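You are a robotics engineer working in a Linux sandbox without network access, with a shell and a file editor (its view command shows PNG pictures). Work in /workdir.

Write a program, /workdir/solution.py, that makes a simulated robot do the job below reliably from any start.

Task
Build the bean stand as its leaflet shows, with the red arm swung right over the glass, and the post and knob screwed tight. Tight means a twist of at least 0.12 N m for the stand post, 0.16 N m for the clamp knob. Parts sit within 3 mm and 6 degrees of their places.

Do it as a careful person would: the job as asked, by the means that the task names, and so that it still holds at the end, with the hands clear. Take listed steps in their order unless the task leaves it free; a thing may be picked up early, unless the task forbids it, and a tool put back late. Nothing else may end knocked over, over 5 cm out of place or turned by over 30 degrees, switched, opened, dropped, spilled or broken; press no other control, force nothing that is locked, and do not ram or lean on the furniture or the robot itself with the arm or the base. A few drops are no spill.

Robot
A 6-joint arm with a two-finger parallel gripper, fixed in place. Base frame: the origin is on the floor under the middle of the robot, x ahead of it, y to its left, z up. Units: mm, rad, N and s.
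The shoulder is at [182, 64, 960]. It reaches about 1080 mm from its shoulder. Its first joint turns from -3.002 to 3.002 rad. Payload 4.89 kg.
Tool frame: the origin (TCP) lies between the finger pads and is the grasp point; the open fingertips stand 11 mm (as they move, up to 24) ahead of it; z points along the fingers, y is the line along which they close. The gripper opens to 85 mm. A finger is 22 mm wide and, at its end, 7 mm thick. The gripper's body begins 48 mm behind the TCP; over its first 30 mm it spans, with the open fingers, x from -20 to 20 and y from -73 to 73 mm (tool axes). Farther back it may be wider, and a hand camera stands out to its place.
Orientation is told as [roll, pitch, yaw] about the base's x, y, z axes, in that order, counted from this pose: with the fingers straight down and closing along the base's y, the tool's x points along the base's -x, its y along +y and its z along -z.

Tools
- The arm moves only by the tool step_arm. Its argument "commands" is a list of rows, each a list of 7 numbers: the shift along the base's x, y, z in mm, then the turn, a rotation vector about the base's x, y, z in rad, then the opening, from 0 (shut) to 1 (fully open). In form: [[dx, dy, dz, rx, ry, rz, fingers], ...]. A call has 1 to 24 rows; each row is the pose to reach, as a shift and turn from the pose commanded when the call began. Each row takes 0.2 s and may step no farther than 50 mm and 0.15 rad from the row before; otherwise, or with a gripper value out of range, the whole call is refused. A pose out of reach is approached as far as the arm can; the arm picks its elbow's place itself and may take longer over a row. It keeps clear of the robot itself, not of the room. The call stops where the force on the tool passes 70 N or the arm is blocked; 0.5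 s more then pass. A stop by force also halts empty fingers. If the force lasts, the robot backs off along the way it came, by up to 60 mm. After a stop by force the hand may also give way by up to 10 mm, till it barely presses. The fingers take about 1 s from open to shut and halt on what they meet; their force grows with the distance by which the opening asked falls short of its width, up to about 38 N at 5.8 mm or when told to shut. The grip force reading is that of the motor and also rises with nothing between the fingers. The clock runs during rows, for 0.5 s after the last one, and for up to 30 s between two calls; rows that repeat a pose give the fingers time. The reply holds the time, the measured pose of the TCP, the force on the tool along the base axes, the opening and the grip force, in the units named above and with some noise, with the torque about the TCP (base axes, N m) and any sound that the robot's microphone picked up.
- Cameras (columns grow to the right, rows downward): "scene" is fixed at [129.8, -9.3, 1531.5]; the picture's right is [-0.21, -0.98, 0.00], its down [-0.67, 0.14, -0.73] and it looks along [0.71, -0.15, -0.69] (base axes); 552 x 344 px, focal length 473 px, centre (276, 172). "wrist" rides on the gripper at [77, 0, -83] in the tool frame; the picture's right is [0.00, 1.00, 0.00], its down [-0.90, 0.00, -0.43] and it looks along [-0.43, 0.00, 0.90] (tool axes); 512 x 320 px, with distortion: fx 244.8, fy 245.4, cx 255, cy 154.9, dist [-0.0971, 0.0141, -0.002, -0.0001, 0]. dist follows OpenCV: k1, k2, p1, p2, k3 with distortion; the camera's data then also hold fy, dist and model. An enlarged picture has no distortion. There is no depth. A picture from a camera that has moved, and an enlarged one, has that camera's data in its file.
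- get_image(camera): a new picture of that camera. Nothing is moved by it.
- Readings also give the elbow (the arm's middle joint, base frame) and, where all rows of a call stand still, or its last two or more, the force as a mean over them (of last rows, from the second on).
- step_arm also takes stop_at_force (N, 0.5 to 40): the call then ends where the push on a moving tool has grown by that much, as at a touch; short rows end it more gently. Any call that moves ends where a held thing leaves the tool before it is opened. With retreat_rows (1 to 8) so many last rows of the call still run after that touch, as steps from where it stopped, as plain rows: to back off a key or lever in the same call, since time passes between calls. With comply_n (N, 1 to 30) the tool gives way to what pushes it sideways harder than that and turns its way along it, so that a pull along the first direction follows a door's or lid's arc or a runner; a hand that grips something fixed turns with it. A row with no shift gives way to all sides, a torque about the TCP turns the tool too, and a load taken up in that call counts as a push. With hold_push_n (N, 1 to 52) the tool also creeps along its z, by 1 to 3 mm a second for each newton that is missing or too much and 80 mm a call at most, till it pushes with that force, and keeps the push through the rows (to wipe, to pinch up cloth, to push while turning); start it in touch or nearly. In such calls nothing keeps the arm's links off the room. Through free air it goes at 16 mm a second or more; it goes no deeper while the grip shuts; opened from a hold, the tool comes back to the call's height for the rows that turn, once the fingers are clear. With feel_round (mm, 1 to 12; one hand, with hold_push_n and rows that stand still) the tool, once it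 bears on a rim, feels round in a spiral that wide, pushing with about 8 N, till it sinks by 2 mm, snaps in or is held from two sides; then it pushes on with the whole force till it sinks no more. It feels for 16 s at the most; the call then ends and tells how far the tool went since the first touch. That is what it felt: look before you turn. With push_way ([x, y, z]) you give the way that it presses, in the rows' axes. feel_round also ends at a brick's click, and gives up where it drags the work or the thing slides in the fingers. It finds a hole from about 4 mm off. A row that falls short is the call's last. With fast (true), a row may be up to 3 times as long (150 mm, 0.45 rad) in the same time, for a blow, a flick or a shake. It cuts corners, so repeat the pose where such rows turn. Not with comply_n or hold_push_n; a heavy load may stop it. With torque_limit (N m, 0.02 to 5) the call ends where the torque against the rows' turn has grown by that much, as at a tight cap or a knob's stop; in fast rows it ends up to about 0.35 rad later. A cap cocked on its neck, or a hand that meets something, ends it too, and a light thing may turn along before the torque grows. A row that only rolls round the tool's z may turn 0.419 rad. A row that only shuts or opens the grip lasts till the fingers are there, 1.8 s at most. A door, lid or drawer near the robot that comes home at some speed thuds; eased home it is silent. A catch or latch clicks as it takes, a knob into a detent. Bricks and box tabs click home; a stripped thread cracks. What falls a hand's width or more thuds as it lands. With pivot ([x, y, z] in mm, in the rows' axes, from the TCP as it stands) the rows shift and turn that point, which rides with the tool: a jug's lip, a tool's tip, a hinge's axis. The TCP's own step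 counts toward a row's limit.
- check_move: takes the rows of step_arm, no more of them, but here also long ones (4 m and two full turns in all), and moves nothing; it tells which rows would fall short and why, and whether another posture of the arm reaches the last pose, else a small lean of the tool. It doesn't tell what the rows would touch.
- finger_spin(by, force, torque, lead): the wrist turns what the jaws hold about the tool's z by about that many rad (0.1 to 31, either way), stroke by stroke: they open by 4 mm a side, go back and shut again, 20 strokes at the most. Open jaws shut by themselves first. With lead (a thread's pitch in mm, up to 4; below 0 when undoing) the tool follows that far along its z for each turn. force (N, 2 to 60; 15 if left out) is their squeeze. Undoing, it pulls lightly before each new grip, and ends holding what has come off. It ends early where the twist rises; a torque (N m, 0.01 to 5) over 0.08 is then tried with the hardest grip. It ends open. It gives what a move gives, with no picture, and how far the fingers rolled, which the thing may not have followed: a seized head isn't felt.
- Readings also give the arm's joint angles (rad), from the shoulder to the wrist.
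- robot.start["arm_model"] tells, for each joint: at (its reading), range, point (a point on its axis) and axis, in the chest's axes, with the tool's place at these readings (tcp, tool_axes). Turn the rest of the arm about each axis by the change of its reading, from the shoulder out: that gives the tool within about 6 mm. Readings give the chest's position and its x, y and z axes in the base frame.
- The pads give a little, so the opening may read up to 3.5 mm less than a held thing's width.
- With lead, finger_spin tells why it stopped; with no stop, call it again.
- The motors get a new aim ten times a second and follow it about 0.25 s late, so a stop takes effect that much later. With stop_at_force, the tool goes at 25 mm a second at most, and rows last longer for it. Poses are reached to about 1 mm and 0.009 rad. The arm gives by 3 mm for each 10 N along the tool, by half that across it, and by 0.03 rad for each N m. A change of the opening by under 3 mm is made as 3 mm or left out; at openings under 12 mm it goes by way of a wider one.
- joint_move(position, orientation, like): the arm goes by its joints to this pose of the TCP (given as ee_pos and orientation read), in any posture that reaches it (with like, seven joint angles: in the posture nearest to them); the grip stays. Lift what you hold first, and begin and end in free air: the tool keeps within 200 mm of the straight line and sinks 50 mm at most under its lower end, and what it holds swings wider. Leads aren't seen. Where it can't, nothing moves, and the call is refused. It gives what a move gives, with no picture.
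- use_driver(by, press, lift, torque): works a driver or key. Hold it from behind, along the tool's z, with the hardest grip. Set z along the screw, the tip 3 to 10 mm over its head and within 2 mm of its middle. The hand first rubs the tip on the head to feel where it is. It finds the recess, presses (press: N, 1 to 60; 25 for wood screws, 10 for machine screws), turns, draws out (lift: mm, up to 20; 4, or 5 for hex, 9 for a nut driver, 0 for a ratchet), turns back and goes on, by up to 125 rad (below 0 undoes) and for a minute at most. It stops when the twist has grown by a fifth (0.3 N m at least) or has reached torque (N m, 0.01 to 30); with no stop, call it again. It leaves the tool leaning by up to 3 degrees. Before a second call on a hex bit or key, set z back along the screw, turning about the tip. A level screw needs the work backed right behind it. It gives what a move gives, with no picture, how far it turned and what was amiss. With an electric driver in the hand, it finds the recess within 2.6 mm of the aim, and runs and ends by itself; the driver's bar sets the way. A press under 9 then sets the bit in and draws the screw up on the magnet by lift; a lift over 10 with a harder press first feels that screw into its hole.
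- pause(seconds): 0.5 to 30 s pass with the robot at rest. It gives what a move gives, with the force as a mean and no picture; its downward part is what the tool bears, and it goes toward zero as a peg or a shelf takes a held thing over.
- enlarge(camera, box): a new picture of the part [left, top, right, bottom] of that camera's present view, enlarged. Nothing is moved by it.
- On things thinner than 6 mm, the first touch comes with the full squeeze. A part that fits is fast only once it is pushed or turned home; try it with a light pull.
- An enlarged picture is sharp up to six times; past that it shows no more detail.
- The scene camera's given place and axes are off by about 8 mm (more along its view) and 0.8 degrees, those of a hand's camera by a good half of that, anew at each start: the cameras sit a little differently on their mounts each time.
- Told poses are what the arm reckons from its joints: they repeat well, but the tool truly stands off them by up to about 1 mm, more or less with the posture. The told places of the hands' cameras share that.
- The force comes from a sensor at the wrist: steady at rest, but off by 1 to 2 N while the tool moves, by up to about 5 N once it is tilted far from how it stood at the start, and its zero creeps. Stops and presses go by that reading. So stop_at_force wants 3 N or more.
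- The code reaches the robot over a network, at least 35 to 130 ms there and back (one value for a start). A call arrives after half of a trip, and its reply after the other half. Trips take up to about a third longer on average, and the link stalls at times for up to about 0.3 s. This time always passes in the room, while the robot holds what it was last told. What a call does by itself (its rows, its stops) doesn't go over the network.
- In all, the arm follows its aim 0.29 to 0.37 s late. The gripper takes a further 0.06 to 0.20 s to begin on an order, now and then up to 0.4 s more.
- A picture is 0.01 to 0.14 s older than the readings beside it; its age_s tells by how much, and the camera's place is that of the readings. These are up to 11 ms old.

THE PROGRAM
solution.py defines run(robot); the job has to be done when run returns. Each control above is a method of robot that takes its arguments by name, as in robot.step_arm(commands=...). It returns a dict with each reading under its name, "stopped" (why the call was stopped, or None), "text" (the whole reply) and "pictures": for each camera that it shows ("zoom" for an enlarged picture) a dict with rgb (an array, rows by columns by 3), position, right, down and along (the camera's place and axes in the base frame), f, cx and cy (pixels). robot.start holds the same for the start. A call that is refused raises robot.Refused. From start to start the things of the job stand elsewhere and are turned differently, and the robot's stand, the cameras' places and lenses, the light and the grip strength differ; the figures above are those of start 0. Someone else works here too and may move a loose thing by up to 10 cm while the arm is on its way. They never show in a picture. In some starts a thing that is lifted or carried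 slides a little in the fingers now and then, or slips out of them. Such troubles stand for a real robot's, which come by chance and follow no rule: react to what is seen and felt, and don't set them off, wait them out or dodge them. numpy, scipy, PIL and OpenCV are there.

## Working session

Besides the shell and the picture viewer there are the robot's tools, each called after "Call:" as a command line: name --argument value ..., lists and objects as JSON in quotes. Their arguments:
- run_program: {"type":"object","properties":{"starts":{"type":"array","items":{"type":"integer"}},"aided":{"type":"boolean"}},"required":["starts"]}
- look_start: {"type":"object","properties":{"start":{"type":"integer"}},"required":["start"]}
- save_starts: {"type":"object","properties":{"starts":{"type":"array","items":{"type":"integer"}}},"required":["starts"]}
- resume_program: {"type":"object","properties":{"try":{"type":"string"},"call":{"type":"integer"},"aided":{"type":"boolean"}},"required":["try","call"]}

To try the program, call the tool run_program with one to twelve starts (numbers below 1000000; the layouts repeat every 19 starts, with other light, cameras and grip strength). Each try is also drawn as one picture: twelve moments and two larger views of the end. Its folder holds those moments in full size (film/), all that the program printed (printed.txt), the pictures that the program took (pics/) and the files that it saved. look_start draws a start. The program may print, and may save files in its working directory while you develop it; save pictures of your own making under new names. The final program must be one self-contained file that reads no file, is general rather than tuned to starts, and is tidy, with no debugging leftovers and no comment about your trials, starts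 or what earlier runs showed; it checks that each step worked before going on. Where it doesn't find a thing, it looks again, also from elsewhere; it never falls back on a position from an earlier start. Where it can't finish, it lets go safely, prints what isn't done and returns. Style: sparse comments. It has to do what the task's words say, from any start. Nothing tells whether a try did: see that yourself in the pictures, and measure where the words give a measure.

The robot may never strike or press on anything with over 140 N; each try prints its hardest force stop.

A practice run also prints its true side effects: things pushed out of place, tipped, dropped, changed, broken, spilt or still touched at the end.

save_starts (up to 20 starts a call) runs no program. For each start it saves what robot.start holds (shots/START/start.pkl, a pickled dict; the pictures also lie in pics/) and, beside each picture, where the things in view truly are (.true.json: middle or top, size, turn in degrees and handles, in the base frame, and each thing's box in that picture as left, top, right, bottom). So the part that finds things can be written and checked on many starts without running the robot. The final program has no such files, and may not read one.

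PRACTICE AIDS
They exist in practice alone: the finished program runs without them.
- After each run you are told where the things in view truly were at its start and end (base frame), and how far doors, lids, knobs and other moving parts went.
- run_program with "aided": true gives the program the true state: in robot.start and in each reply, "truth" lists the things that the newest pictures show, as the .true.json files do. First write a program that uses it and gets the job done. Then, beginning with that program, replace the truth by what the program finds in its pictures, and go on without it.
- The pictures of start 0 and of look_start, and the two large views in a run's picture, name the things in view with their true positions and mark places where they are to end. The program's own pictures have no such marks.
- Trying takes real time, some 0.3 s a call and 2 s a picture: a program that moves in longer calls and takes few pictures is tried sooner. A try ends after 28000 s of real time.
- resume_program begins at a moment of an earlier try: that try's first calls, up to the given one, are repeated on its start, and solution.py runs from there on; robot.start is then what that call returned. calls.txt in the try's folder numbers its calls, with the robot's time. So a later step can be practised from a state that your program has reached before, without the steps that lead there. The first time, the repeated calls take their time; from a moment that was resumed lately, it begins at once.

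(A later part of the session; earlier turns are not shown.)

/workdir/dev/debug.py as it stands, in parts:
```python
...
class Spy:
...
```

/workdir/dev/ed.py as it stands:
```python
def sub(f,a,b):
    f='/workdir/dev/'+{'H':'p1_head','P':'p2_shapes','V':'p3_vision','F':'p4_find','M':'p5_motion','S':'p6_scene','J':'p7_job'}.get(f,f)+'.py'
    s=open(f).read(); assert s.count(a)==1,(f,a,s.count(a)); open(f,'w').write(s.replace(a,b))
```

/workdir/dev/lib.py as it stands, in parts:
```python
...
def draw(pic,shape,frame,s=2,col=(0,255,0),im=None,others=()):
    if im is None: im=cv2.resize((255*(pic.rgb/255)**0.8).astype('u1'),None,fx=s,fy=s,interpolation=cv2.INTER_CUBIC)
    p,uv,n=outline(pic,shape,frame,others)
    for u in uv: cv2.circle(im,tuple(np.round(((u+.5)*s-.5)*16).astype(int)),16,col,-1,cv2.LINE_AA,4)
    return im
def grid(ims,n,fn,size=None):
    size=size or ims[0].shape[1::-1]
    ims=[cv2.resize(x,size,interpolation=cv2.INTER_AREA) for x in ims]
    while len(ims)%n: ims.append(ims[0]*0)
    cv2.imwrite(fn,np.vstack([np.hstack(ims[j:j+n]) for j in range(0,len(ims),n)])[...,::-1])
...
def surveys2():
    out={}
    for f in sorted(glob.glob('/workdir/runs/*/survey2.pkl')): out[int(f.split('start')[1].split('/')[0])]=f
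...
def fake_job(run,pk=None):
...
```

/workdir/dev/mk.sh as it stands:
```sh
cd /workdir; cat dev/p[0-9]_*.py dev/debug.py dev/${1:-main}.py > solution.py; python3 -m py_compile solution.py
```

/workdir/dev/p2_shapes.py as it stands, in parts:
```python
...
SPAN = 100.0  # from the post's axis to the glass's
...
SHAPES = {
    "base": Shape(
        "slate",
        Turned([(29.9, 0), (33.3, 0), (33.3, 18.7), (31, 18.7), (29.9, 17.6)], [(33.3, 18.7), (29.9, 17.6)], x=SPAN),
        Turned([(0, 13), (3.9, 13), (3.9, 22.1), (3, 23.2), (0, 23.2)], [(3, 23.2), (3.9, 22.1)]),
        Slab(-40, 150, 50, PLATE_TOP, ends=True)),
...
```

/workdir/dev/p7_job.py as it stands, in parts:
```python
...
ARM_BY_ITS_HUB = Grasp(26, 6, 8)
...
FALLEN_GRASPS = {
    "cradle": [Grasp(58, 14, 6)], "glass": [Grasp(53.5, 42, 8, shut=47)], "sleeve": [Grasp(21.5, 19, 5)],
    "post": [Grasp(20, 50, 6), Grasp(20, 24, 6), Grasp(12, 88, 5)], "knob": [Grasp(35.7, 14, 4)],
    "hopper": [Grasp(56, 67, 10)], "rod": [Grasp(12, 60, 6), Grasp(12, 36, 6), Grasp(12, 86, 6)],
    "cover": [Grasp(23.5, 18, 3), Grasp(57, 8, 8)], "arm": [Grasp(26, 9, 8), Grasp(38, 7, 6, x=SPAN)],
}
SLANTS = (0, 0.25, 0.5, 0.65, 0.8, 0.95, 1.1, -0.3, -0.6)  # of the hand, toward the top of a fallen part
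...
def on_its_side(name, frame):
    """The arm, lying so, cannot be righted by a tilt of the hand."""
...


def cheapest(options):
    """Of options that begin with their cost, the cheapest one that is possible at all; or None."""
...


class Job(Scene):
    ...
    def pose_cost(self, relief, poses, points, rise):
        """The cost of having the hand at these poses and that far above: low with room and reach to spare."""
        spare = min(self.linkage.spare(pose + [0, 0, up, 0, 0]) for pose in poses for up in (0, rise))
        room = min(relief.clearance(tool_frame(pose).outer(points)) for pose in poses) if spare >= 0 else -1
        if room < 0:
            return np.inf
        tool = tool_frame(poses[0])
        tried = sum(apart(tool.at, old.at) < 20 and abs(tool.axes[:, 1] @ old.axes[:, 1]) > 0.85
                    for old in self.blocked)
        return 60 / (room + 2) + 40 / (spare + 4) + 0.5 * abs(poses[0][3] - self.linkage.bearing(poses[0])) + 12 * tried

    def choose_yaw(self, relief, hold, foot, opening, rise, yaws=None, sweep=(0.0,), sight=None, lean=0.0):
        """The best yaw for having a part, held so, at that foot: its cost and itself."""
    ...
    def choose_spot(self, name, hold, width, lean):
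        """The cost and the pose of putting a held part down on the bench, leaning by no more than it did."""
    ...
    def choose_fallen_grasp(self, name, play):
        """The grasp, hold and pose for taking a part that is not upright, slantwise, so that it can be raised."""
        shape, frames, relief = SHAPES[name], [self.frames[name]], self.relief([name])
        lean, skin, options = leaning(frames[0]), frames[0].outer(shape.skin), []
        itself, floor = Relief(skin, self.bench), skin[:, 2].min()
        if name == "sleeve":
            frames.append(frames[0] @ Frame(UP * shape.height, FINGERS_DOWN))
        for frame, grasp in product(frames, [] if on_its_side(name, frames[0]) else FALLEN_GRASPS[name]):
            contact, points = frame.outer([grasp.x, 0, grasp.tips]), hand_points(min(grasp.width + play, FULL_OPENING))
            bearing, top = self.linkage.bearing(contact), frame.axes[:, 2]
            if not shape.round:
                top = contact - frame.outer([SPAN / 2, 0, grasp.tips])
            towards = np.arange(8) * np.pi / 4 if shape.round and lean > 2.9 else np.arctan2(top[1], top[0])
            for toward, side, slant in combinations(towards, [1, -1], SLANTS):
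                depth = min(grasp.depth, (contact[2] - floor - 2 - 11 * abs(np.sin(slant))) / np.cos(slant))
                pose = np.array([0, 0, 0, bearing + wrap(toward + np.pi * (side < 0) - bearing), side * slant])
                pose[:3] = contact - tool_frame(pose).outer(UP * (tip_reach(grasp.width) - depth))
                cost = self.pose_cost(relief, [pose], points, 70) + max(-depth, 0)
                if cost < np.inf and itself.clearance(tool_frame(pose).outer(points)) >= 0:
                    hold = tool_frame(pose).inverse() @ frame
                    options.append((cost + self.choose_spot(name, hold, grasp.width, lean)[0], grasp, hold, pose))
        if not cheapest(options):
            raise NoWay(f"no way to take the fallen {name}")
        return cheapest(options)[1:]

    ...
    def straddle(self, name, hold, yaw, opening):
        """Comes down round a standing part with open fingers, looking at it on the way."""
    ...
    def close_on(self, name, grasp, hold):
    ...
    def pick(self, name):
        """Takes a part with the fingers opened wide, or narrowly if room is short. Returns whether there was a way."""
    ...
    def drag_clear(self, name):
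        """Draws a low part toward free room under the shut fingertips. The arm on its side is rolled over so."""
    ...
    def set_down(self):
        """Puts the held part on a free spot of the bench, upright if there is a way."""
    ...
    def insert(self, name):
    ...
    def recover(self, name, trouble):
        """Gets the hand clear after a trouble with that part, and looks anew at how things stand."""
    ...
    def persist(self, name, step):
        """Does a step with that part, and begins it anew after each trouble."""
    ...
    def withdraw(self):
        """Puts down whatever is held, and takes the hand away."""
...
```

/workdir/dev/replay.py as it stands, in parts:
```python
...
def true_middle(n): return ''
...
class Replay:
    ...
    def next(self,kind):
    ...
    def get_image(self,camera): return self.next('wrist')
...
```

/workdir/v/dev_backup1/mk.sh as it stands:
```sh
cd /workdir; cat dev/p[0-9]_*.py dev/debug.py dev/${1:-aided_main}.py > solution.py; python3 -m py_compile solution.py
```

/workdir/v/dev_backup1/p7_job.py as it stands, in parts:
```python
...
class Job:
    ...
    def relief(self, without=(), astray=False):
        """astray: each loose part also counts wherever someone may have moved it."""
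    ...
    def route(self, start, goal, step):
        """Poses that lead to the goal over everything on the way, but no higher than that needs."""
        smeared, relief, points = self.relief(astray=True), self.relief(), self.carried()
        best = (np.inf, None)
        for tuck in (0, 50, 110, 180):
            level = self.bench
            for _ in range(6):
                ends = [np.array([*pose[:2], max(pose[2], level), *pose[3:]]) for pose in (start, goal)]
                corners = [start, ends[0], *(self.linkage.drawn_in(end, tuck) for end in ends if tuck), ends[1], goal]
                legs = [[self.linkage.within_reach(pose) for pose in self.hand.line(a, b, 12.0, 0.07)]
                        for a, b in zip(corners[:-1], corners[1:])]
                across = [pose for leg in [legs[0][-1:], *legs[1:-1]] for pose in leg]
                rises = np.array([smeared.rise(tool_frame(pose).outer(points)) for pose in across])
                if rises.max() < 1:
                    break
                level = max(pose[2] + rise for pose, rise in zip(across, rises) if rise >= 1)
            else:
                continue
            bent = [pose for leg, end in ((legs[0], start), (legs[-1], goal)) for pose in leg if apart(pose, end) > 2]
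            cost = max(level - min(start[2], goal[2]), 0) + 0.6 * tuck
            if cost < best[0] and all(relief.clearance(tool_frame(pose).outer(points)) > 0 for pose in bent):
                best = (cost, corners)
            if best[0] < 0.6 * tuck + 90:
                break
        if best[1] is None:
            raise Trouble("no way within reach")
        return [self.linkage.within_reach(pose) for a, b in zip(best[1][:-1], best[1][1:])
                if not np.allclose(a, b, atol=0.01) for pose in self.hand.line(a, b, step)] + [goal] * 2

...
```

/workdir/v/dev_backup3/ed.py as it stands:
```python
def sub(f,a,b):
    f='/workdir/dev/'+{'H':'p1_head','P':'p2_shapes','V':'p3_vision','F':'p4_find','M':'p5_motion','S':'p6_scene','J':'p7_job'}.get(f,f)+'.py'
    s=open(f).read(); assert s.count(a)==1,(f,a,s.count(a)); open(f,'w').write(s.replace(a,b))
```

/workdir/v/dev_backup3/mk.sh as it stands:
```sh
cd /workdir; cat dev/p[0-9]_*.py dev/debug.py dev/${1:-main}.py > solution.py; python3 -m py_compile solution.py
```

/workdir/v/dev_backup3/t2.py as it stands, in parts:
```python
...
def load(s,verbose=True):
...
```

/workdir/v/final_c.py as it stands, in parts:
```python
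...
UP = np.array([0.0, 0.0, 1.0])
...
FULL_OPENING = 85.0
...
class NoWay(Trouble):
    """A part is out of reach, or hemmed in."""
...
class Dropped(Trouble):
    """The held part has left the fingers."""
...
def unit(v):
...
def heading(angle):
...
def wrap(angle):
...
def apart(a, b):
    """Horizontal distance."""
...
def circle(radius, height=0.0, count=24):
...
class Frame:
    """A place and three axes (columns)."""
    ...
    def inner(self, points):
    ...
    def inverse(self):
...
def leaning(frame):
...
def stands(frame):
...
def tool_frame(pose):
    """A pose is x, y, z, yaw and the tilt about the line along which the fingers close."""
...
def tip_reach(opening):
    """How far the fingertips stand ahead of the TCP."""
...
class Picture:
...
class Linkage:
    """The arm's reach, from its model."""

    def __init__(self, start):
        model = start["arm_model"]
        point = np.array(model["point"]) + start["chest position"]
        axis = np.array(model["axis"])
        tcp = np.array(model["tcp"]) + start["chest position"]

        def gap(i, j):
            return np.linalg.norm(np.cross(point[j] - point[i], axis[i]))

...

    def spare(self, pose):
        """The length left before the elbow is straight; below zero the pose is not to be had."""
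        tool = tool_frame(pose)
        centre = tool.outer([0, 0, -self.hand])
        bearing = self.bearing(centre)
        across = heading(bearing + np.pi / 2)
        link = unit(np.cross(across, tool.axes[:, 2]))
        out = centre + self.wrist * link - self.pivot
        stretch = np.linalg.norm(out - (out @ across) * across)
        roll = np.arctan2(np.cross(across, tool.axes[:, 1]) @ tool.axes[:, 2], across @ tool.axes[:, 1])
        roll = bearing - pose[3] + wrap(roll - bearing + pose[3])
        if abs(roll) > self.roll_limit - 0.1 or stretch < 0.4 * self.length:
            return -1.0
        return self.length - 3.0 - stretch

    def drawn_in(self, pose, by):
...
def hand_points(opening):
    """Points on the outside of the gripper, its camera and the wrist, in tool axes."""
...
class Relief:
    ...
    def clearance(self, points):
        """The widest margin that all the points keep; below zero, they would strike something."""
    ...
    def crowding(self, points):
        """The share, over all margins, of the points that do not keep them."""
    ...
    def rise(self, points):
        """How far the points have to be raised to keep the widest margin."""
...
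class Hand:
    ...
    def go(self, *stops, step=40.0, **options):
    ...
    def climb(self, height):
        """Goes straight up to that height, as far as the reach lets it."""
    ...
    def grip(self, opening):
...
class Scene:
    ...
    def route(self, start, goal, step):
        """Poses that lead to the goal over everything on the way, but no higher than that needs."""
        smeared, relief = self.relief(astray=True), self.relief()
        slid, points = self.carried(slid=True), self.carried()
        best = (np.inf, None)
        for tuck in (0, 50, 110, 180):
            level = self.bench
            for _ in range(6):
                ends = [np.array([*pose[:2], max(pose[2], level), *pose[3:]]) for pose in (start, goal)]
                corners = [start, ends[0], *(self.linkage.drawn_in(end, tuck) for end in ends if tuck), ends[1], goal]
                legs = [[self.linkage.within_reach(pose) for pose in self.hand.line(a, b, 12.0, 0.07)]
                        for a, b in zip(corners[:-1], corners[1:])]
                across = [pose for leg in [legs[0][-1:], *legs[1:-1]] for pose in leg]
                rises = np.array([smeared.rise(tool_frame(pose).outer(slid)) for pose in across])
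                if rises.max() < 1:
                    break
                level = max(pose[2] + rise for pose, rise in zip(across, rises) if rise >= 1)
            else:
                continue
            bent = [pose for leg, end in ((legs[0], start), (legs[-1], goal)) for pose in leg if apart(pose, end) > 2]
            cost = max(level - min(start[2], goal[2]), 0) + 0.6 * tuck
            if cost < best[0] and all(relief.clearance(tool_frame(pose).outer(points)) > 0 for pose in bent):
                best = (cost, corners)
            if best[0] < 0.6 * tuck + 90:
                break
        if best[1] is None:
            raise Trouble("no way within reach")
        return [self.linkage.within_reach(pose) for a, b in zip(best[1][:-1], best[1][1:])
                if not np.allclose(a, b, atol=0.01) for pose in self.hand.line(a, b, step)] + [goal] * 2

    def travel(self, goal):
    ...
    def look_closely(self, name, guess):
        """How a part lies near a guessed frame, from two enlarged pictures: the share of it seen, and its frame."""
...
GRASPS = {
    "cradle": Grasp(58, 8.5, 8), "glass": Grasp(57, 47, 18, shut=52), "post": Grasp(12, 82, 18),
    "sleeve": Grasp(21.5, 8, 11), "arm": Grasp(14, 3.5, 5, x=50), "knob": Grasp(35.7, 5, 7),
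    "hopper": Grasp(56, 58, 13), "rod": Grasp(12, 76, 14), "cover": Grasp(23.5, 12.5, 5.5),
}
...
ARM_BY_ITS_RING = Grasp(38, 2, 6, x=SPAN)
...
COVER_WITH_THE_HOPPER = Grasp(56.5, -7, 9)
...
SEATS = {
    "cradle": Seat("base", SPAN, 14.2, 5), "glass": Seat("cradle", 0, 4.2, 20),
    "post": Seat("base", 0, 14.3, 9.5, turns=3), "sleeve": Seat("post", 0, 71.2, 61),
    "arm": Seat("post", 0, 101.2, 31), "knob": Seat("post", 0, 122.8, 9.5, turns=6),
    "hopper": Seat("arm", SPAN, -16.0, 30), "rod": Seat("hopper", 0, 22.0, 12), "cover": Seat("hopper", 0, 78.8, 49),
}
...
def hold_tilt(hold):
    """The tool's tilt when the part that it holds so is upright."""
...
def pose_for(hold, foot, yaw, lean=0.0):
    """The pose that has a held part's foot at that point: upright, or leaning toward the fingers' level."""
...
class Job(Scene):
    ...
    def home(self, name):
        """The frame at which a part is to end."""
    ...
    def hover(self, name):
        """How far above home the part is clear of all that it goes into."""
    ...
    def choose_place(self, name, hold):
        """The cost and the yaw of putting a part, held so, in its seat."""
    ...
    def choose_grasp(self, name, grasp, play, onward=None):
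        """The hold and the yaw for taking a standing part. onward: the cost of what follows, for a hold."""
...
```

```bash
cd /workdir && python3 - <<'EOF'
exec(open('/workdir/dev/lib.py').read())
S=pickle.load(open('/workdir/shots/0/start.pkl','rb'))
L=Linkage(S); print(vars(L)); m=S['arm_model']
for k,v in m.items(): print(k,np.array(v).round(2).tolist() if not isinstance(v,str) else v)
J,D=fake_job('054_start88','survey2'); print(J.bench, J.free_spots.min(0),J.free_spots.max(0))
EOF
ls runs/062_start10880/ runs/062_start10880/film
```

```text
{'pivot': array([ 60. ,  -0.2, 960.2]), 'length': np.float64(817.0843633503297), 'sideways': np.float64(133.89516000000003), 'wrist': np.float64(99.93192), 'hand': np.float64(242.0403299999999), 'roll_limit': np.float64(3.05433)}
at [-1.09, -0.13, 0.0, 1.88, 1.75, 1.57, -1.09]
range [[-2.97, 2.97], [-1.66, 1.95], [0.0, 0.0], [0.03, 2.86], [-1.15, 4.76], [-2.97, 2.97], [-3.05, 3.05]]
point [[60.0, 0.0, 0.0], [182.2, 64.1, 0.0], [182.2, 64.1, 0.0], [40.1, 53.0, 421.3], [219.2, -288.6, 350.9], [331.7, -229.6, 350.9], [378.0, -318.1, 250.9]]
axis [[0.0, 0.0, 1.0], [0.89, 0.46, 0.0], [0.0, 0.0, 0.0], [0.89, 0.46, 0.0], [-0.89, -0.46, 0.0], [-0.46, 0.89, 0.0], [-0.0, 0.0, -1.0]]
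runs/062_start10880/:
calls.txt
film
film.png
pics
printed.txt
solution.py

runs/062_start10880/film:
00_0s.png
01_23s.png
02_45s.png
03_124s.png
04_218s.png
05_274s.png
06_404s.png
07_502s.png
08_727s.png
09_993s.png
10_1230s.png
11_1456s.pngTraceback (most recent call last):
  File "<stdin>", line 4, in <module>
numpy._core._exceptions._UFuncOutputCastingError: Cannot cast ufunc 'multiply' output from dtype('float64') to dtype('bool') with casting rule 'same_kind'
```

```bash
cd /workdir && cat > /tmp/e3.py <<'EOF'
import sys; sys.path.insert(0,'/workdir/dev')
from ed import sub
sub('M','''    """The arm's reach, from its model."""

''','''    """The arm's reach and its links, from its model."""

    BULGE = np.vstack([circle(44, 0, 12), circle(31, -31, 8), -44 * UP])  # the lower half of a link's thickness

''')
sub('M','''    def spare(self, pose):
        """The length left before the elbow is straight; below zero the pose is not to be had."""
        tool = tool_frame(pose)
        centre = tool.outer([0, 0, -self.hand])
        bearing = self.bearing(centre)
        across = heading(bearing + np.pi / 2)
        link = unit(np.cross(across, tool.axes[:, 2]))
        out = centre + self.wrist * link - self.pivot
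        stretch = np.linalg.norm(out - (out @ across) * across)
        roll = np.arctan2(np.cross(across, tool.axes[:, 1]) @ tool.axes[:, 2], across @ tool.axes[:, 1])
        roll = bearing - pose[3] + wrap(roll - bearing + pose[3])
        if abs(roll) > self.roll_limit - 0.1 or stretch < 0.4 * self.length:
            return -1.0
        return self.length - 3.0 - stretch
''','''    def wrist_joints(self, tool):
        """The first joint's angle, and the places of the wrist's joints from the hand to the forearm."""
        outer = tool.outer([0, 0, -self.hand])
        bearing = self.bearing(outer)
        across = heading(bearing + np.pi / 2)
        middle = outer + self.wrist * unit(np.cross(across, tool.axes[:, 2]))
        return bearing, [outer, middle, middle - self.sideways * across]

    def spare(self, pose):
        """The length left before the elbow is straight; below zero the pose is not to be had."""
        tool = tool_frame(pose)
        bearing, joints = self.wrist_joints(tool)
        across, stretch = heading(bearing + np.pi / 2), np.linalg.norm(joints[-1] - self.pivot)
        roll = np.arctan2(np.cross(across, tool.axes[:, 1]) @ tool.axes[:, 2], across @ tool.axes[:, 1])
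        roll = bearing - pose[3] + wrap(roll - bearing + pose[3])
        if abs(roll) > self.roll_limit - 0.1 or stretch < 0.4 * self.length or abs(pose[4]) > 1.33:
            return -1.0
        return self.length - 3.0 - stretch

    def bulk(self, pose, points):
        """These points that ride with the tool, and the underside of the wrist and forearm, at that pose."""
        tool = tool_frame(pose)
        bearing, joints = self.wrist_joints(tool)
        out = joints[-1] - self.pivot
        bend = unit(np.cross(out, heading(bearing + np.pi / 2))) * np.sqrt(max(self.length ** 2 - out @ out, 0))
        joints.append(joints[-1] + (bend - out) / 4)
        links = np.linspace(joints[:-1], joints[1:], 8).reshape(-1, 1, 3)
        return np.vstack([tool.outer(points), *(links + self.BULGE)])
''')
sub('S','''smeared.rise(tool_frame(pose).outer(slid))''','''smeared.rise(self.linkage.bulk(pose, slid))''')
sub('S','''all(relief.clearance(tool_frame(pose).outer(points)) > 0 for pose in bent)''','''all(relief.clearance(self.linkage.bulk(pose, points)) > 0 for pose in bent)''')
sub('J','''room = min(relief.clearance(tool_frame(pose).outer(points)) for pose in poses)''','''room = min(relief.clearance(self.linkage.bulk(pose, points)) for pose in poses)''')
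s=open('/workdir/dev/p7_job.py').read()
a=s.index('        for frame, grasp in product(frames, [] if'); b=s.index('        if not cheapest(options):\n            raise NoWay(f"no way to take the fallen')
new='''        grasps = [] if on_its_side(name, frames[0]) else FALLEN_GRASPS[name]
        for frame, grasp, side, slant in product(frames, grasps, (1, -1), SLANTS):
            contact, points = frame.outer([grasp.x, 0, grasp.tips]), hand_points(min(grasp.width + play, FULL_OPENING))
            top = frame.axes[:, 2] if shape.round else contact - frame.outer([SPAN / 2, 0, grasp.tips])
            depth = min(grasp.depth, (contact[2] - floor - 2 - 11 * abs(np.sin(slant))) / np.cos(slant))
            bearing, ways = self.linkage.bearing(contact), []
            for toward in np.arange(16) * np.pi / 8 if shape.round and lean > 3 else [np.arctan2(top[1], top[0])]:
                pose = np.array([0, 0, 0, bearing + wrap(toward + np.pi * (side < 0) - bearing), side * slant])
                pose[:3] = contact - tool_frame(pose).outer(UP * (tip_reach(grasp.width) - depth))
                if itself.clearance(tool_frame(pose).outer(points)) >= 0:
                    ways.append((self.pose_cost(relief, [pose], points, 70) + max(-depth, 0), pose))
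            if cheapest(ways):
                cost, pose = cheapest(ways)
                hold = tool_frame(pose).inverse() @ frame
                options.append((cost + self.choose_spot(name, hold, grasp.width, lean)[0], grasp, hold, pose))
'''
open('/workdir/dev/p7_job.py','w').write(s[:a]+new+s[b:])
EOF
python3 /tmp/e3.py; python3 - <<'EOF'
exec(open('/workdir/dev/lib.py').read())
S=pickle.load(open('/workdir/shots/0/start.pkl','rb'))
L=Linkage(S); p=np.array([*S['ee_pos'],0,0]); b,j=L.wrist_joints(tool_frame(p)); print(b,j)
B=L.bulk(p,np.zeros((1,3))); print(B.shape,B[-1]+44*UP,(np.array(S['elbow'])+j[-1])/2)
J,D=fake_job('054_start88','survey2'); print(J.bench, J.free_spots.min(0),J.free_spots.max(0))
EOF
(python3 dev/t41.py 0 cover,arm > v/t41a.txt 2>&1 &) ; python3 dev/t41.py 1 cover,arm > v/t41b.txt 2>&1; sleep 20; cat v/t41a.txt v/t41b.txt
```

```text
-1.087397734779385 [array([ 378.1 , -318.1 , 1310.74]), array([ 331.65, -229.62, 1310.74]), array([ 213.1 , -291.85, 1310.74])]
(505, 3) [ 118.89 -112.39 1336.18] [ 126.55 -119.48 1345.87]
730.1401018630011 [ 644.9  -171.8   730.14] [1044.9   168.2   730.14]
0 cover 180 ['w57 p22 tilt -0.80->1.09 yaw -0.4->-0.9 lean 72 low 0.0 rows 23'] 7.3
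0 cover 140 ['w57 p22 tilt -0.80->0.40 yaw -0.7->-0.3 lean 72 low -0.0 rows 18'] 4.4
0 arm 176 ['w38 p22 tilt 0.65->-1.32 yaw -1.1->0.3 lean 72 low 0.0 rows 35'] 3.8
2 cover 180 ['w57 p22 tilt -0.80->1.09 yaw -0.4->-1.3 lean 72 low 0.0 rows 24'] 5.1
2 cover 140 ['w57 p22 tilt 0.00->1.20 yaw -2.9->-1.5 lean 72 low 0.0 rows 22'] 2.8
2 arm 176 ['w38 p22 tilt 0.65->-1.32 yaw -0.5->-0.4 lean 72 low 0.0 rows 27'] 2.0
4 cover 180 ['w57 p22 tilt -0.80->1.09 yaw -0.4->-1.1 lean 72 low 0.0 rows 23'] 5.7
4 cover 140 ['w57 p22 tilt -0.80->0.40 yaw -0.2->-0.3 lean 72 low 0.0 rows 18'] 2.1
4 arm 176 ['!!no way to take the fallen arm'] 0.5
6 cover 180 ['w57 p22 tilt -0.80->1.09 yaw -0.4->-1.2 lean 72 low 0.0 rows 23'] 5.1
6 cover 140 ['w57 p22 tilt -0.80->0.40 yaw -0.5->-0.1 lean 72 low 0.0 rows 18'] 4.2
6 arm 176 ['w38 p22 tilt 0.65->-1.32 yaw -2.1->-0.5 lean 72 low 0.0 rows 32'] 4.4
8 cover 180 ['w57 p22 tilt 1.10->-0.79 yaw -0.8->-0.2 lean 72 low 0.0 rows 24'] 5.9
8 cover 140 ['w57 p22 tilt 0.50->-0.70 yaw -0.3->-0.2 lean 72 low 0.0 rows 17'] 3.3
8 arm 176 ['w38 p22 tilt 0.65->-1.32 yaw -0.8->-0.2 lean 72 low 0.0 rows 27'] 5.6
10 cover 180 ['w57 p22 tilt 1.10->-0.79 yaw -2.4->-0.5 lean 72 low 0.0 rows 30'] 5.5
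10 cover 140 ['w57 p22 tilt 0.50->-0.70 yaw 1.0->-0.5 lean 72 low 0.0 rows 24'] 5.6
10 arm 176 ['w26 p22 tilt 0.95->-0.87 yaw -1.8->-0.3 lean 72 low 0.0 rows 34'] 2.4
12 cover 180 ['w57 p22 tilt -0.80->1.09 yaw -0.4->-1.0 lean 72 low 0.0 rows 25'] 8.6
12 cover 140 ['w57 p22 tilt 0.50->-0.70 yaw -0.0->-0.3 lean 72 low 0.0 rows 17'] 5.1
12 arm 176 ['w38 p22 tilt 0.80->-1.17 yaw -1.1->-0.3 lean 72 low 0.0 rows 29'] 3.4
14 cover 180 ['w57 p22 tilt -0.80->1.09 yaw -0.4->-1.0 lean 72 low 0.0 rows 23'] 5.8
14 cover 140 ['w57 p22 tilt 0.50->-0.70 yaw 1.7->-0.4 lean 72 low 0.0 rows 31'] 3.5
14 arm 176 ['w38 p22 tilt 0.65->-1.32 yaw -1.1->0.1 lean 72 low 0.0 rows 30'] 4.5
16 cover 180 ['w57 p22 tilt 1.10->-0.79 yaw -2.0->-0.3 lean 72 low -0.0 rows 29'] 6.1
16 cover 140 ['!!no way to take the fallen cover'] 0.2
16 arm 176 ['w38 p22 tilt -0.60->1.22 yaw 0.8->-1.3 lean 72 low 0.0 rows 37'] 3.1
18 cover 180 ['w57 p22 tilt -0.80->1.09 yaw -0.4->-1.3 lean 72 low 0.0 rows 24'] 5.2
18 cover 140 ['w57 p22 tilt -0.80->0.40 yaw -0.6->-0.4 lean 72 low -0.0 rows 18'] 3.5
18 arm 176 ['w38 p22 tilt 0.65->-1.32 yaw -0.5->-0.2 lean 72 low 0.0 rows 28'] 5.0
 27'] 7.7
1 cover 180 ['w57 p22 tilt -0.80->1.09 yaw -0.4->-1.3 lean 72 low 0.0 rows 24'] 7.2
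1 cover 140 ['w57 p22 tilt 0.50->-0.70 yaw -0.5->-0.3 lean 72 low 0.0 rows 17'] 2.4
1 arm 176 ['w38 p22 tilt 0.65->-1.32 yaw -2.4->-0.0 lean 72 low 0.0 rows 41'] 3.0
3 cover 180 ['w57 p22 tilt -0.80->1.09 yaw -0.4->-1.3 lean 72 low 0.0 rows 24'] 5.2
3 cover 140 ['w57 p22 tilt 0.50->-0.70 yaw 0.2->-0.4 lean 72 low 0.0 rows 18'] 4.3
3 arm 176 ['w26 p22 tilt 0.50->-1.32 yaw -2.5->-0.3 lean 72 low 0.0 rows 40'] 3.8
5 cover 180 ['w57 p22 tilt 1.10->-0.79 yaw -1.2->-0.3 lean 72 low 0.0 rows 25'] 5.1
5 cover 140 ['w57 p22 tilt -0.80->0.40 yaw -0.6->-0.3 lean 72 low 0.0 rows 18'] 4.6
5 arm 176 ['w38 p22 tilt -0.60->1.22 yaw -0.6->-1.3 lean 72 low 0.0 rows 24'] 3.8
7 cover 180 ['w57 p22 tilt -0.80->1.09 yaw -0.0->-1.0 lean 72 low 0.0 rows 32'] 5.0
7 cover 140 ['!!no way to take the fallen cover'] 0.2
7 arm 176 ['w26 p22 tilt -0.50->1.32 yaw 0.3->-1.7 lean 72 low 0.0 rows 34'] 4.1
9 cover 180 ['w57 p22 tilt -0.65->1.24 yaw -0.4->-1.4 lean 72 low 0.0 rows 24'] 5.3
9 cover 140 ['!!no way to take the fallen cover'] 0.3
9 arm 176 ['w38 p22 tilt 0.65->-1.32 yaw -0.8->-0.4 lean 72 low 0.0 rows 28'] 4.9
11 cover 180 ['w57 p22 tilt -0.80->1.09 yaw 0.0->-0.9 lean 72 low 0.0 rows 32'] 6.0
11 cover 140 ['w57 p22 tilt 0.00->1.20 yaw -2.3->-1.0 lean 72 low 0.0 rows 23'] 3.6
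11 arm 176 ['w26 p22 tilt 0.50->-1.32 yaw -0.4->-0.1 lean 72 low 0.0 rows 27'] 3.9
13 cover 180 ['w57 p22 tilt -0.65->1.24 yaw 2.4->-1.3 lean 72 low 0.0 rows 43'] 6.1
13 cover 140 ['w57 p22 tilt 0.00->1.20 yaw -2.6->-1.3 lean 72 low 0.0 rows 23'] 2.0
13 arm 176 ['!!no way to take the fallen arm'] 0.4
15 cover 180 ['w57 p22 tilt 1.10->-0.79 yaw -2.0->-0.4 lean 72 low 0.0 rows 28'] 6.4
15 cover 140 ['w57 p22 tilt -0.25->0.95 yaw 2.0->-1.0 lean 72 low 0.0 rows 35'] 4.9
15 arm 176 ['w38 p22 tilt -0.60->1.22 yaw -2.3->-1.9 lean 72 low 0.0 rows 29'] 2.9
17 cover 180 ['w57 p22 tilt -0.65->1.24 yaw -0.4->-1.8 lean 72 low 0.0 rows 26'] 6.2
17 cover 140 ['w57 p22 tilt 0.50->-0.70 yaw -1.5->-0.5 lean 72 low 0.0 rows 20'] 4.6
17 arm 176 ['w38 p22 tilt 0.65->-1.32 yaw -2.2->-0.4 lean 72 low 0.0 rows 32'] 6.3
```

```bash
cd /workdir && cat > dev/t42.py <<'EOF'
import sys
exec(open('/workdir/dev/lib.py').read())
if sys.argv[1]=='old': exec(open('/workdir/v/final_c.py').read())
def log(*a): pass
files={}
for s,f in surveys2().items():
    D=pickle.load(open(f,'rb'))
    if len(D['frames'])==10 and not D.get('done'): files[s%19]=f
for lay,f in sorted(files.items()):
    run=f.split('/')[-2]
    J,D=fake_job(run,'survey2')
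    J.done=[]; out=[]; t=time.time()
    for name in SEATS:
        try:
            hold,yaw=J.choose_grasp(name,GRASPS[name],22,lambda h:J.choose_place(name,h)[0])
            c,py=J.choose_place(name,hold)
            a=pose_for(hold,J.frames[name].at,yaw); J.held,J.hold=name,hold
            b=pose_for(hold,J.home(name).at+UP*J.hover(name),py)
            J.hand.reading=dict(J.hand.reading,grip_width=GRASPS[name].width)
            R=J.route(a,b,32)
            print(lay,name,f't{hold_tilt(hold):.2f} c{c:.0f} y{yaw:.2f} {py:.2f} n{len(R)} h{max(p[2] for p in R):.0f}')
        except Trouble as e:
            print(lay,name,f'!!{type(e).__name__}')
        J.held=None; J.frames[name]=J.home(name); J.done.append(name)
        if name in('knob','rod','cover'):
            n,g={'knob':('arm',ARM_BY_ITS_RING),'rod':('rod',GRASPS['rod']),'cover':('cover',COVER_WITH_THE_HOPPER)}[name]
            try: h,y=J.choose_grasp(n,g,18); print(lay,'swing',n,f'{hold_tilt(h):.2f} {y:.2f}')
            except Trouble: print(lay,'swing',n,'!!')
    print(lay,round(time.time()-t,1),file=sys.stderr)
EOF
(python3 dev/t42.py old > v/t42a.txt 2>v/1.txt &) ; python3 dev/t42.py new > v/t42b.txt 2>v/2.txt; sleep 5; diff v/t42a.txt v/t42b.txt | grep '^[<>]' | head -80; grep -c . v/t42a.txt; grep '!!' v/t42b.txt; paste v/1.txt v/2.txt | head -5; python3 - <<'EOF'
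import glob,pickle
for f in sorted(glob.glob('/workdir/runs/*/close*.pkl')):
    d=pickle.load(open(f,'rb'))
    if d['name'] in('arm','cover'): print(f[14:],d['name'],d['truth'])
EOF
```

```text
228
0 7.1	0 9.1
1 6.1	1 6.7
2 6.2	2 6.4
3 6.1	3 4.6
4 5.6	4 5.6
026_start33/close064.pkl cover [([863.0, -173.0, 742.0], [57.0, 57.0, 24.0], [730.0, 754.0])]
029_start47/close047.pkl arm [([667.0, -45.0, 741.0], [132.0, 38.0, 22.0], [730.0, 752.0])]
029_start47/close127.pkl cover [([770.0, 99.0, 742.0], [57.0, 57.0, 24.0], [730.0, 754.0])]
030_start28/close048.pkl arm [([766.0, 12.0, 755.0], [132.0, 38.0, 22.0], [744.0, 766.0])]
030_start28/close053.pkl arm [([766.0, 12.0, 755.0], [132.0, 38.0, 22.0], [744.0, 766.0])]
030_start28/close058.pkl arm [([766.0, 12.0, 755.0], [132.0, 38.0, 22.0], [744.0, 766.0])]
030_start32/close035.pkl arm [([821.0, 41.0, 741.0], [132.0, 38.0, 22.0], [730.0, 752.0])]
030_start32/close080.pkl cover [([825.0, 91.0, 742.0], [57.0, 57.0, 24.0], [730.0, 754.0])]
031_start39/close099.pkl cover [([701.0, -72.0, 742.0], [57.0, 57.0, 24.0], [730.0, 754.0])]
031_start44/close090.pkl cover [([708.0, 90.0, 742.0], [57.0, 57.0, 24.0], [730.0, 754.0])]
032_start48/close039.pkl arm [([770.0, -111.0, 741.0], [132.0, 38.0, 22.0], [730.0, 752.0])]
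040_start64/close080.pkl cover []
045_start72/close066.pkl cover []
046_start73/close035.pkl arm []
049_start73/close000.pkl arm []
049_start73/close003.pkl arm []
```

```bash
cd /workdir && cat > dev/t43.py <<'EOF'
exec(open('/workdir/dev/lib.py').read())
def note(*a): pass
def keep_close(*a): pass
ims=[]
for f in sys.argv[1:]:
    d=pickle.load(open(f,'rb'))
    class R: start=pickle.load(open('/workdir/shots/0/start.pkl','rb'))
    J=Job(R); J.mount.error=d['error']; J.white=d['white']; J.bench=d['bench']; J.frames={n:Frame(*v) for n,v in d['known'].items()}
    P=[Picture(p,J.mount,b) for p,b in d['pictures']]
    name=d['name']; it=iter(P)
    J.viewpoints=lambda p:[np.array([0,0,0,0,0.]),np.array([0,0,0,2,0.])][:len(P)]
    J.travel=lambda p:None; J.close_up=lambda *a:next(it)
    cf=J.close_fits
    def spy(*a):
        o=cf(*a); print('   fits',[(round(s,2),round(np.degrees(leaning(fr)))) for s,fr in o]); return o
    J.close_fits=spy
    t=time.time(); s,fr=J.look_closely(name,Frame(*d['frames'][0]))
    print(f[-28:],name,round(s,2),fr and (fr.outer(SHAPES[name].middle),round(np.degrees(leaning(fr)))),d['truth'],round(time.time()-t,1),flush=True)
    if fr: ims+=[draw(p,SHAPES[name],fr,1) for p in P]
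grid(ims,4,'/workdir/v/a.png',(480,300))
EOF
python3 dev/t43.py runs/029_start47/close047.pkl runs/030_start28/close048.pkl runs/030_start28/close053.pkl runs/030_start32/close035.pkl runs/032_start48/close039.pkl runs/046_start73/close035.pkl runs/049_start73/close000.pkl runs/049_start73/close003.pkl
```

```text
   fits [(np.float64(0.66), 0), (np.float64(0.65), 0), (np.float64(0.42), 176), (np.float64(0.25), 177), (np.float64(0.24), 0)]
uns/029_start47/close047.pkl arm 0.66 (array([667.48, -45.39, 741.35]), 0) [([667.0, -45.0, 741.0], [132.0, 38.0, 22.0], [730.0, 752.0])] 11.7
   fits [(np.float64(0.79), 0), (np.float64(0.79), 0), (np.float64(0.58), 179), (np.float64(0.55), 176), (np.float64(0.33), 0), (np.float64(0.28), 0), (np.float64(0.27), 0), (np.float64(0.22), 90)]
uns/030_start28/close048.pkl arm 0.79 (array([764.53,  12.63, 753.8 ]), 0) [([766.0, 12.0, 755.0], [132.0, 38.0, 22.0], [744.0, 766.0])] 19.4
   fits [(np.float64(0.82), 0), (np.float64(0.82), 0), (np.float64(0.56), 176), (np.float64(0.52), 178), (np.float64(0.34), 177), (np.float64(0.32), 0), (np.float64(0.31), 0), (np.float64(0.29), 0)]
uns/030_start28/close053.pkl arm 0.82 (array([764.4 ,  12.96, 754.46]), 0) [([766.0, 12.0, 755.0], [132.0, 38.0, 22.0], [744.0, 766.0])] 20.9
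   fits [(np.float64(0.76), 0), (np.float64(0.76), 0), (np.float64(0.55), 176), (np.float64(0.27), 0), (np.float64(0.25), 0), (np.float64(0.24), 176), (np.float64(0.23), 178), (np.float64(0.19), 90)]
uns/030_start32/close035.pkl arm 0.76 (array([819.76,  40.61, 741.47]), 0) [([821.0, 41.0, 741.0], [132.0, 38.0, 22.0], [730.0, 752.0])] 10.9
   fits [(np.float64(0.84), 0), (np.float64(0.84), 0), (np.float64(0.53), 176), (np.float64(0.24), 91), (np.float64(0.23), 90), (np.float64(0.22), 174), (np.float64(0.19), 0)]
uns/032_start48/close039.pkl arm 0.84 (array([ 769.85, -110.34,  742.02]), 0) [([770.0, -111.0, 741.0], [132.0, 38.0, 22.0], [730.0, 752.0])] 10.4
   fits []
   fits [(np.float64(0.43), 175), (np.float64(0.31), 30)]
uns/046_start73/close035.pkl arm 0.43 (array([845.67,  41.23, 753.18]), 175) [] 14.2
   fits [(np.float64(0.74), 0), (np.float64(0.73), 0), (np.float64(0.54), 177), (np.float64(0.41), 173), (np.float64(0.28), 176), (np.float64(0.26), 0), (np.float64(0.25), 0), (np.float64(0.21), 91)]
uns/049_start73/close000.pkl arm 0.74 (array([846.35,  41.44, 755.35]), 0) [] 19.3
   fits [(np.float64(0.76), 0), (np.float64(0.76), 0), (np.float64(0.51), 176), (np.float64(0.41), 174), (np.float64(0.26), 173), (np.float64(0.23), 91), (np.float64(0.23), 0), (np.float64(0.23), 89)]
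uns/049_start73/close003.pkl arm 0.76 (array([842.86,  43.68, 755.74]), 0) [] 20.8
```

View /workdir/v/a.png

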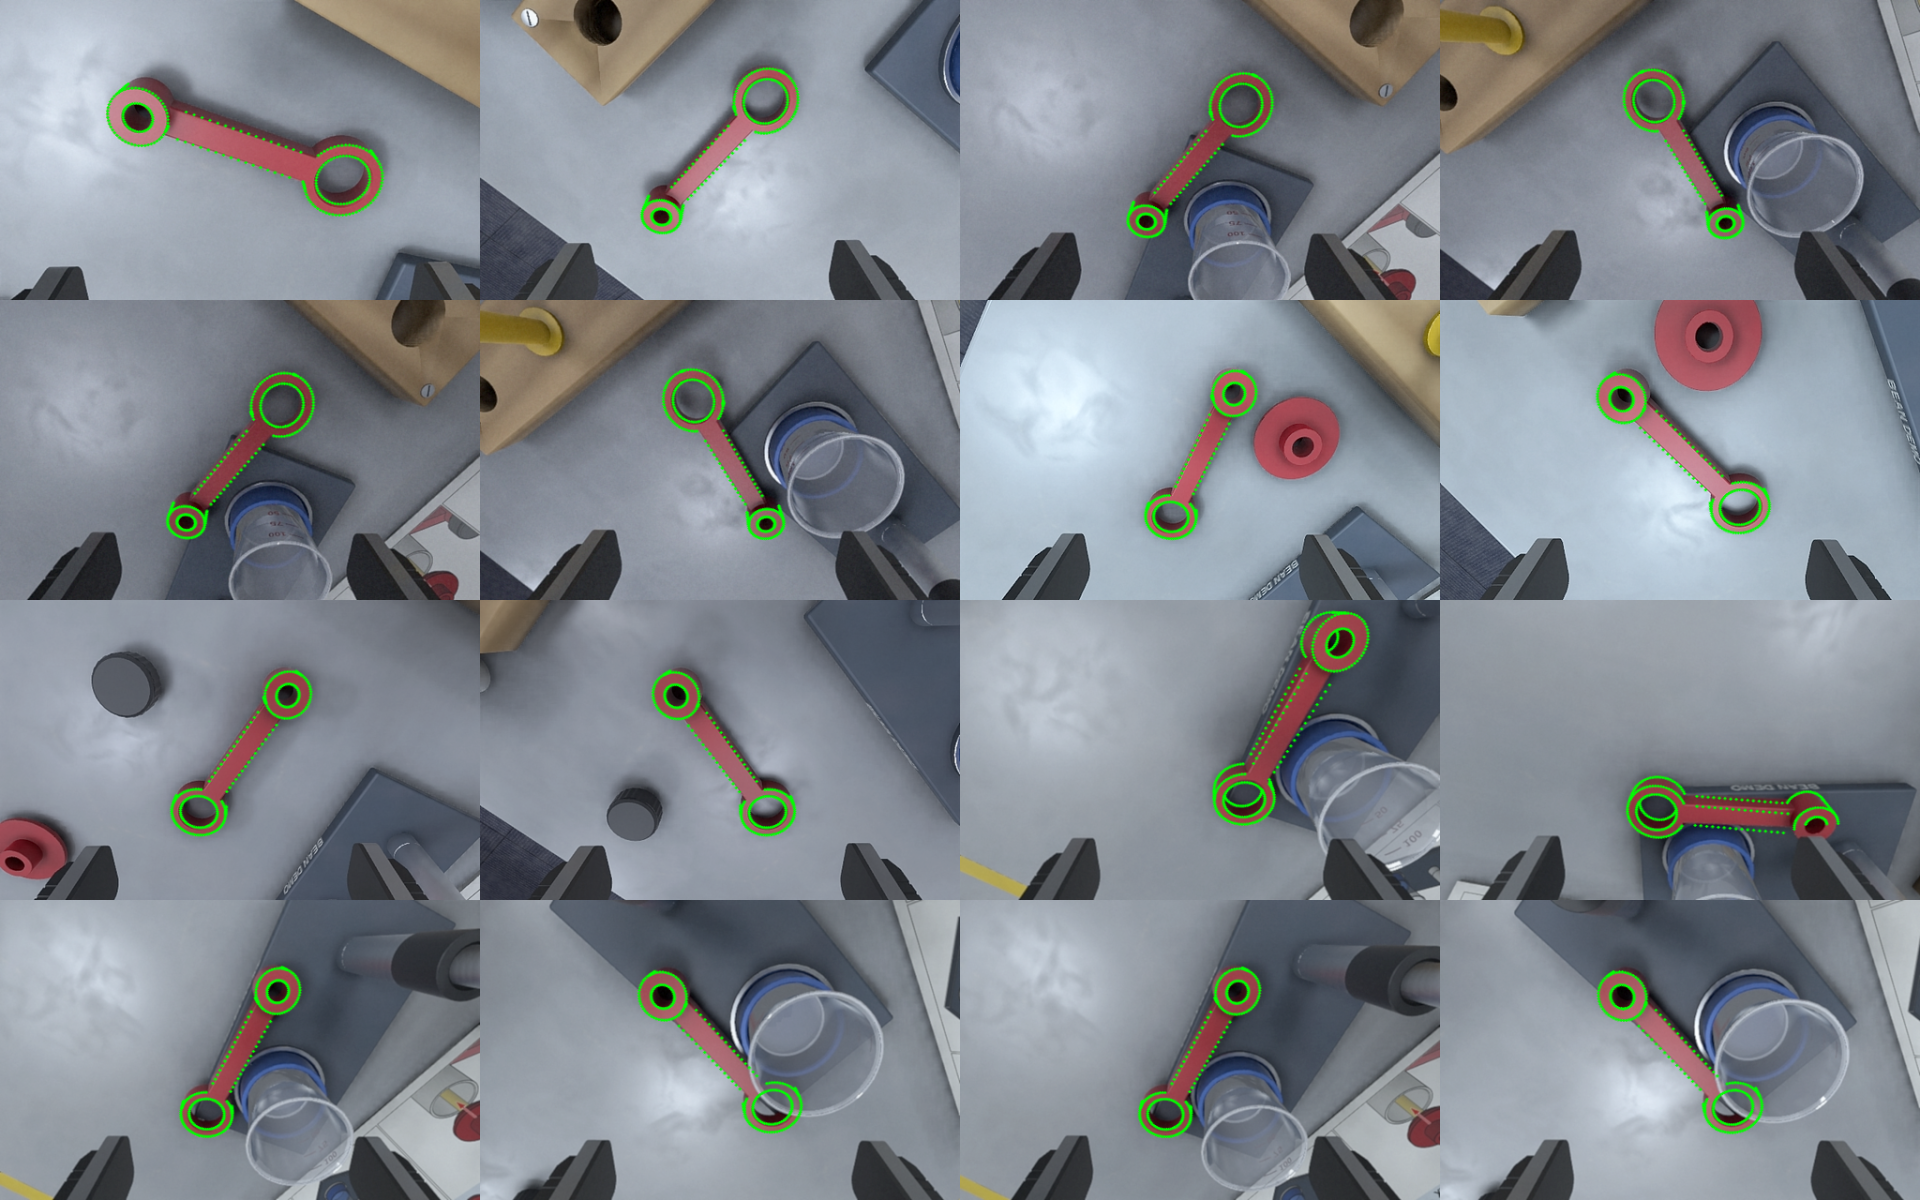

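```bash
cd /workdir && sed -n 195,222p dev/p4_find.py; python3 - <<'EOF'
import pickle,numpy as np
d=pickle.load(open('/workdir/runs/046_start73/close035.pkl','rb')); print(d['frames'],{n:v[0].round() for n,v in d['known'].items()},d['bench'])
EOF
```

```text
    """How well, from 0 to 1, the best pictures bear out a part near that frame, and where they have it."""
    worth = [p.shows(frame.outer(shape.spots)).mean() ** 2 * p.scale(frame.at) for p in pictures]
    views = []
    for picture in [pictures[i] for i in np.argsort(worth)[::-1][:5] if worth[i] > 0.4 * max(worth)]:
        points, _, normals = outline(picture, shape, frame, others)
        spots = frame.outer(shape.spots[~shape.hides(shape.spots, frame.inner(picture.lens.at))])
        spots = spots[picture.shows(spots)]
        few = np.flatnonzero(points[:, 2] >= shape.sunk * stands(frame))[::len(points) // 150 + 1]
        if len(few) > 20 and len(spots) > 5:
            paint, = paint_matches(picture, picture.pixels(spots), white, [shape.paint])
            views.append((picture, points[few], normals[few], paint.mean()))
    if not views:
        return 0.0, frame
    for step in (reach / 2, reach / 5):
        ticks = np.arange(-2, 3) * step
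        turns = [0] if shape.round and abs(frame.axes[2, 2]) > 0.99 else ticks / shape.length * 1.5
        changes = combinations(ticks, ticks, np.unique(ticks[::2] * lift / reach), 0, 0, turns)
        middle = Frame(frame.outer(shape.middle))
        score = 0
        for picture, points, normals, paint in views:
            points = middle.inner(frame.outer(points)) @ spin(changes[:, 3:]).transpose(0, 2, 1) + changes[:, None, :3]
            uv = picture.pixels(middle.outer(points))
            score = score + edge_merit(picture, uv, normals, 0.6 * step * picture.scale(frame.at)) * paint / len(views)
        frame = moved(middle, changes[score.argmax()]) @ middle.inverse() @ frame
    return float(score.max()), frame


def stereo_points(left, right, contrast):
[(array([811.95453962, -27.0326196 , 730.45574674]), array([[ 0.91601403, -0.40114622,  0.        ],
       [ 0.40114622,  0.91601403,  0.        ],
       [ 0.        ,  0.        ,  1.        ]]))] {'base': array([789., 118., 730.]), 'hopper': array([627., -60., 730.]), 'cradle': array([878.,  71., 745.]), 'cover': array([534.,  43., 730.]), 'arm': array([844.,  42., 730.]), 'knob': array([ 724., -141.,  730.]), 'sleeve': array([787., 119., 817.]), 'rod': array([649., 140., 754.]), 'glass': array([879.,  72., 750.]), 'post': array([787., 119., 745.])} 730.4557467373231
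```

```bash
cd /workdir && cat > /tmp/e4.py <<'EOF'
import sys; sys.path.insert(0,'/workdir/dev')
from ed import sub
sub('P','''        self.likely, self.sure = (0.31, 0.42) if clear else (0.38, 0.5)
        self.round = len(bodies) == 1
''','''        self.round = len(bodies) == 1
        self.likely, self.sure = (0.31, 0.42) if clear else (0.38, 0.5 if self.round else 0.6)
''')
EOF
python3 /tmp/e4.py; cat > dev/flip_main.py <<'EOF'
def overturn(job, name, grasp, lean):
    hand, shape = job.hand, SHAPES[name]
    def plan(hold):
        tool = tool_frame(pose_for(hold, UP, 0.0, lean))
        skin = (tool @ hold).outer(shape.skin)
        centred = Frame(tool.inner([*(tool @ hold).outer(shape.middle)[:2], skin[:, 2].min() - 2]), hold.axes)
        if name == 'arm' and (tool @ hold).outer([grasp.x, 0, 0])[2] < (tool @ hold).outer(shape.middle)[2]: return np.inf, None
        if not hold_tilt(hold) or abs(hold_tilt(hold)) < 0.01: return np.inf, None
        relief, options = job.relief([name]), []
        ring = np.vstack([circle(r, 3) for r in (20, 45, 70, 100 if name == 'arm' else 60)])
        spots = sorted(job.free_spots, key=lambda s: relief.crowding(s + ring) + 1e-5 * apart(s, job.linkage.pivot))[:12:3]
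        for s in spots:
            for up in (0, 8, 16):
                c, yaw = job.choose_yaw(relief, centred, s + UP * up, grasp.width + 18, 80, lean=lean)
                if yaw is not None: options.append((c + up, pose_for(centred, s + UP * up, yaw, lean))); break
        return cheapest(options) or (np.inf, None)
    hold, yaw = job.choose_grasp(name, grasp, 22, lambda h: plan(h)[0])
    job.straddle(name, hold, yaw, grasp.width + 22); job.close_on(name, grasp, hold)
    goal = plan(hold)[1]
    job.travel(goal + [0, 0, 40, 0, 0]); hand.go(goal, step=8, stop_at_force=5)
    hand.grip(grasp.width + 25); hand.climb(hand.pose[2] + 80); hand.grip(0)
    job.robot.get_image(camera='scene')
    log('OVERTURNED', name, goal, true_middle(name))

def run(robot):
    job = Job(Spy(robot))
    job.persist(None, job.begin)
    job.retrying = True
    for name, grasp, lean in (('cover', GRASPS['cover'], 1.72), ('arm', ARM_BY_ITS_HUB, 1.72), ('arm', ARM_BY_ITS_RING, 1.55)):
        try:
            overturn(job, name, grasp, lean)
            job.recover(name, Dropped())
            for k in range(5):
                log('LIES', name, job.frames[name].outer(SHAPES[name].middle), np.degrees(leaning(job.frames[name])), job.frames[name].axes[2], true_middle(name))
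                if stands(job.frames[name]): break
                if job.pick(name): job.set_down()
                else: job.drag_clear(name)
            print(name, lean, 'stands' if stands(job.frames[name]) else 'lies', k)
        except Exception as e:
            log(traceback.format_exc()); print('FAILED', name, lean, repr(e))
            with suppress(Exception): job.recover(name, e)
    job.withdraw()
EOF
sh dev/mk.sh flip_main
```

```text
(no output)
```

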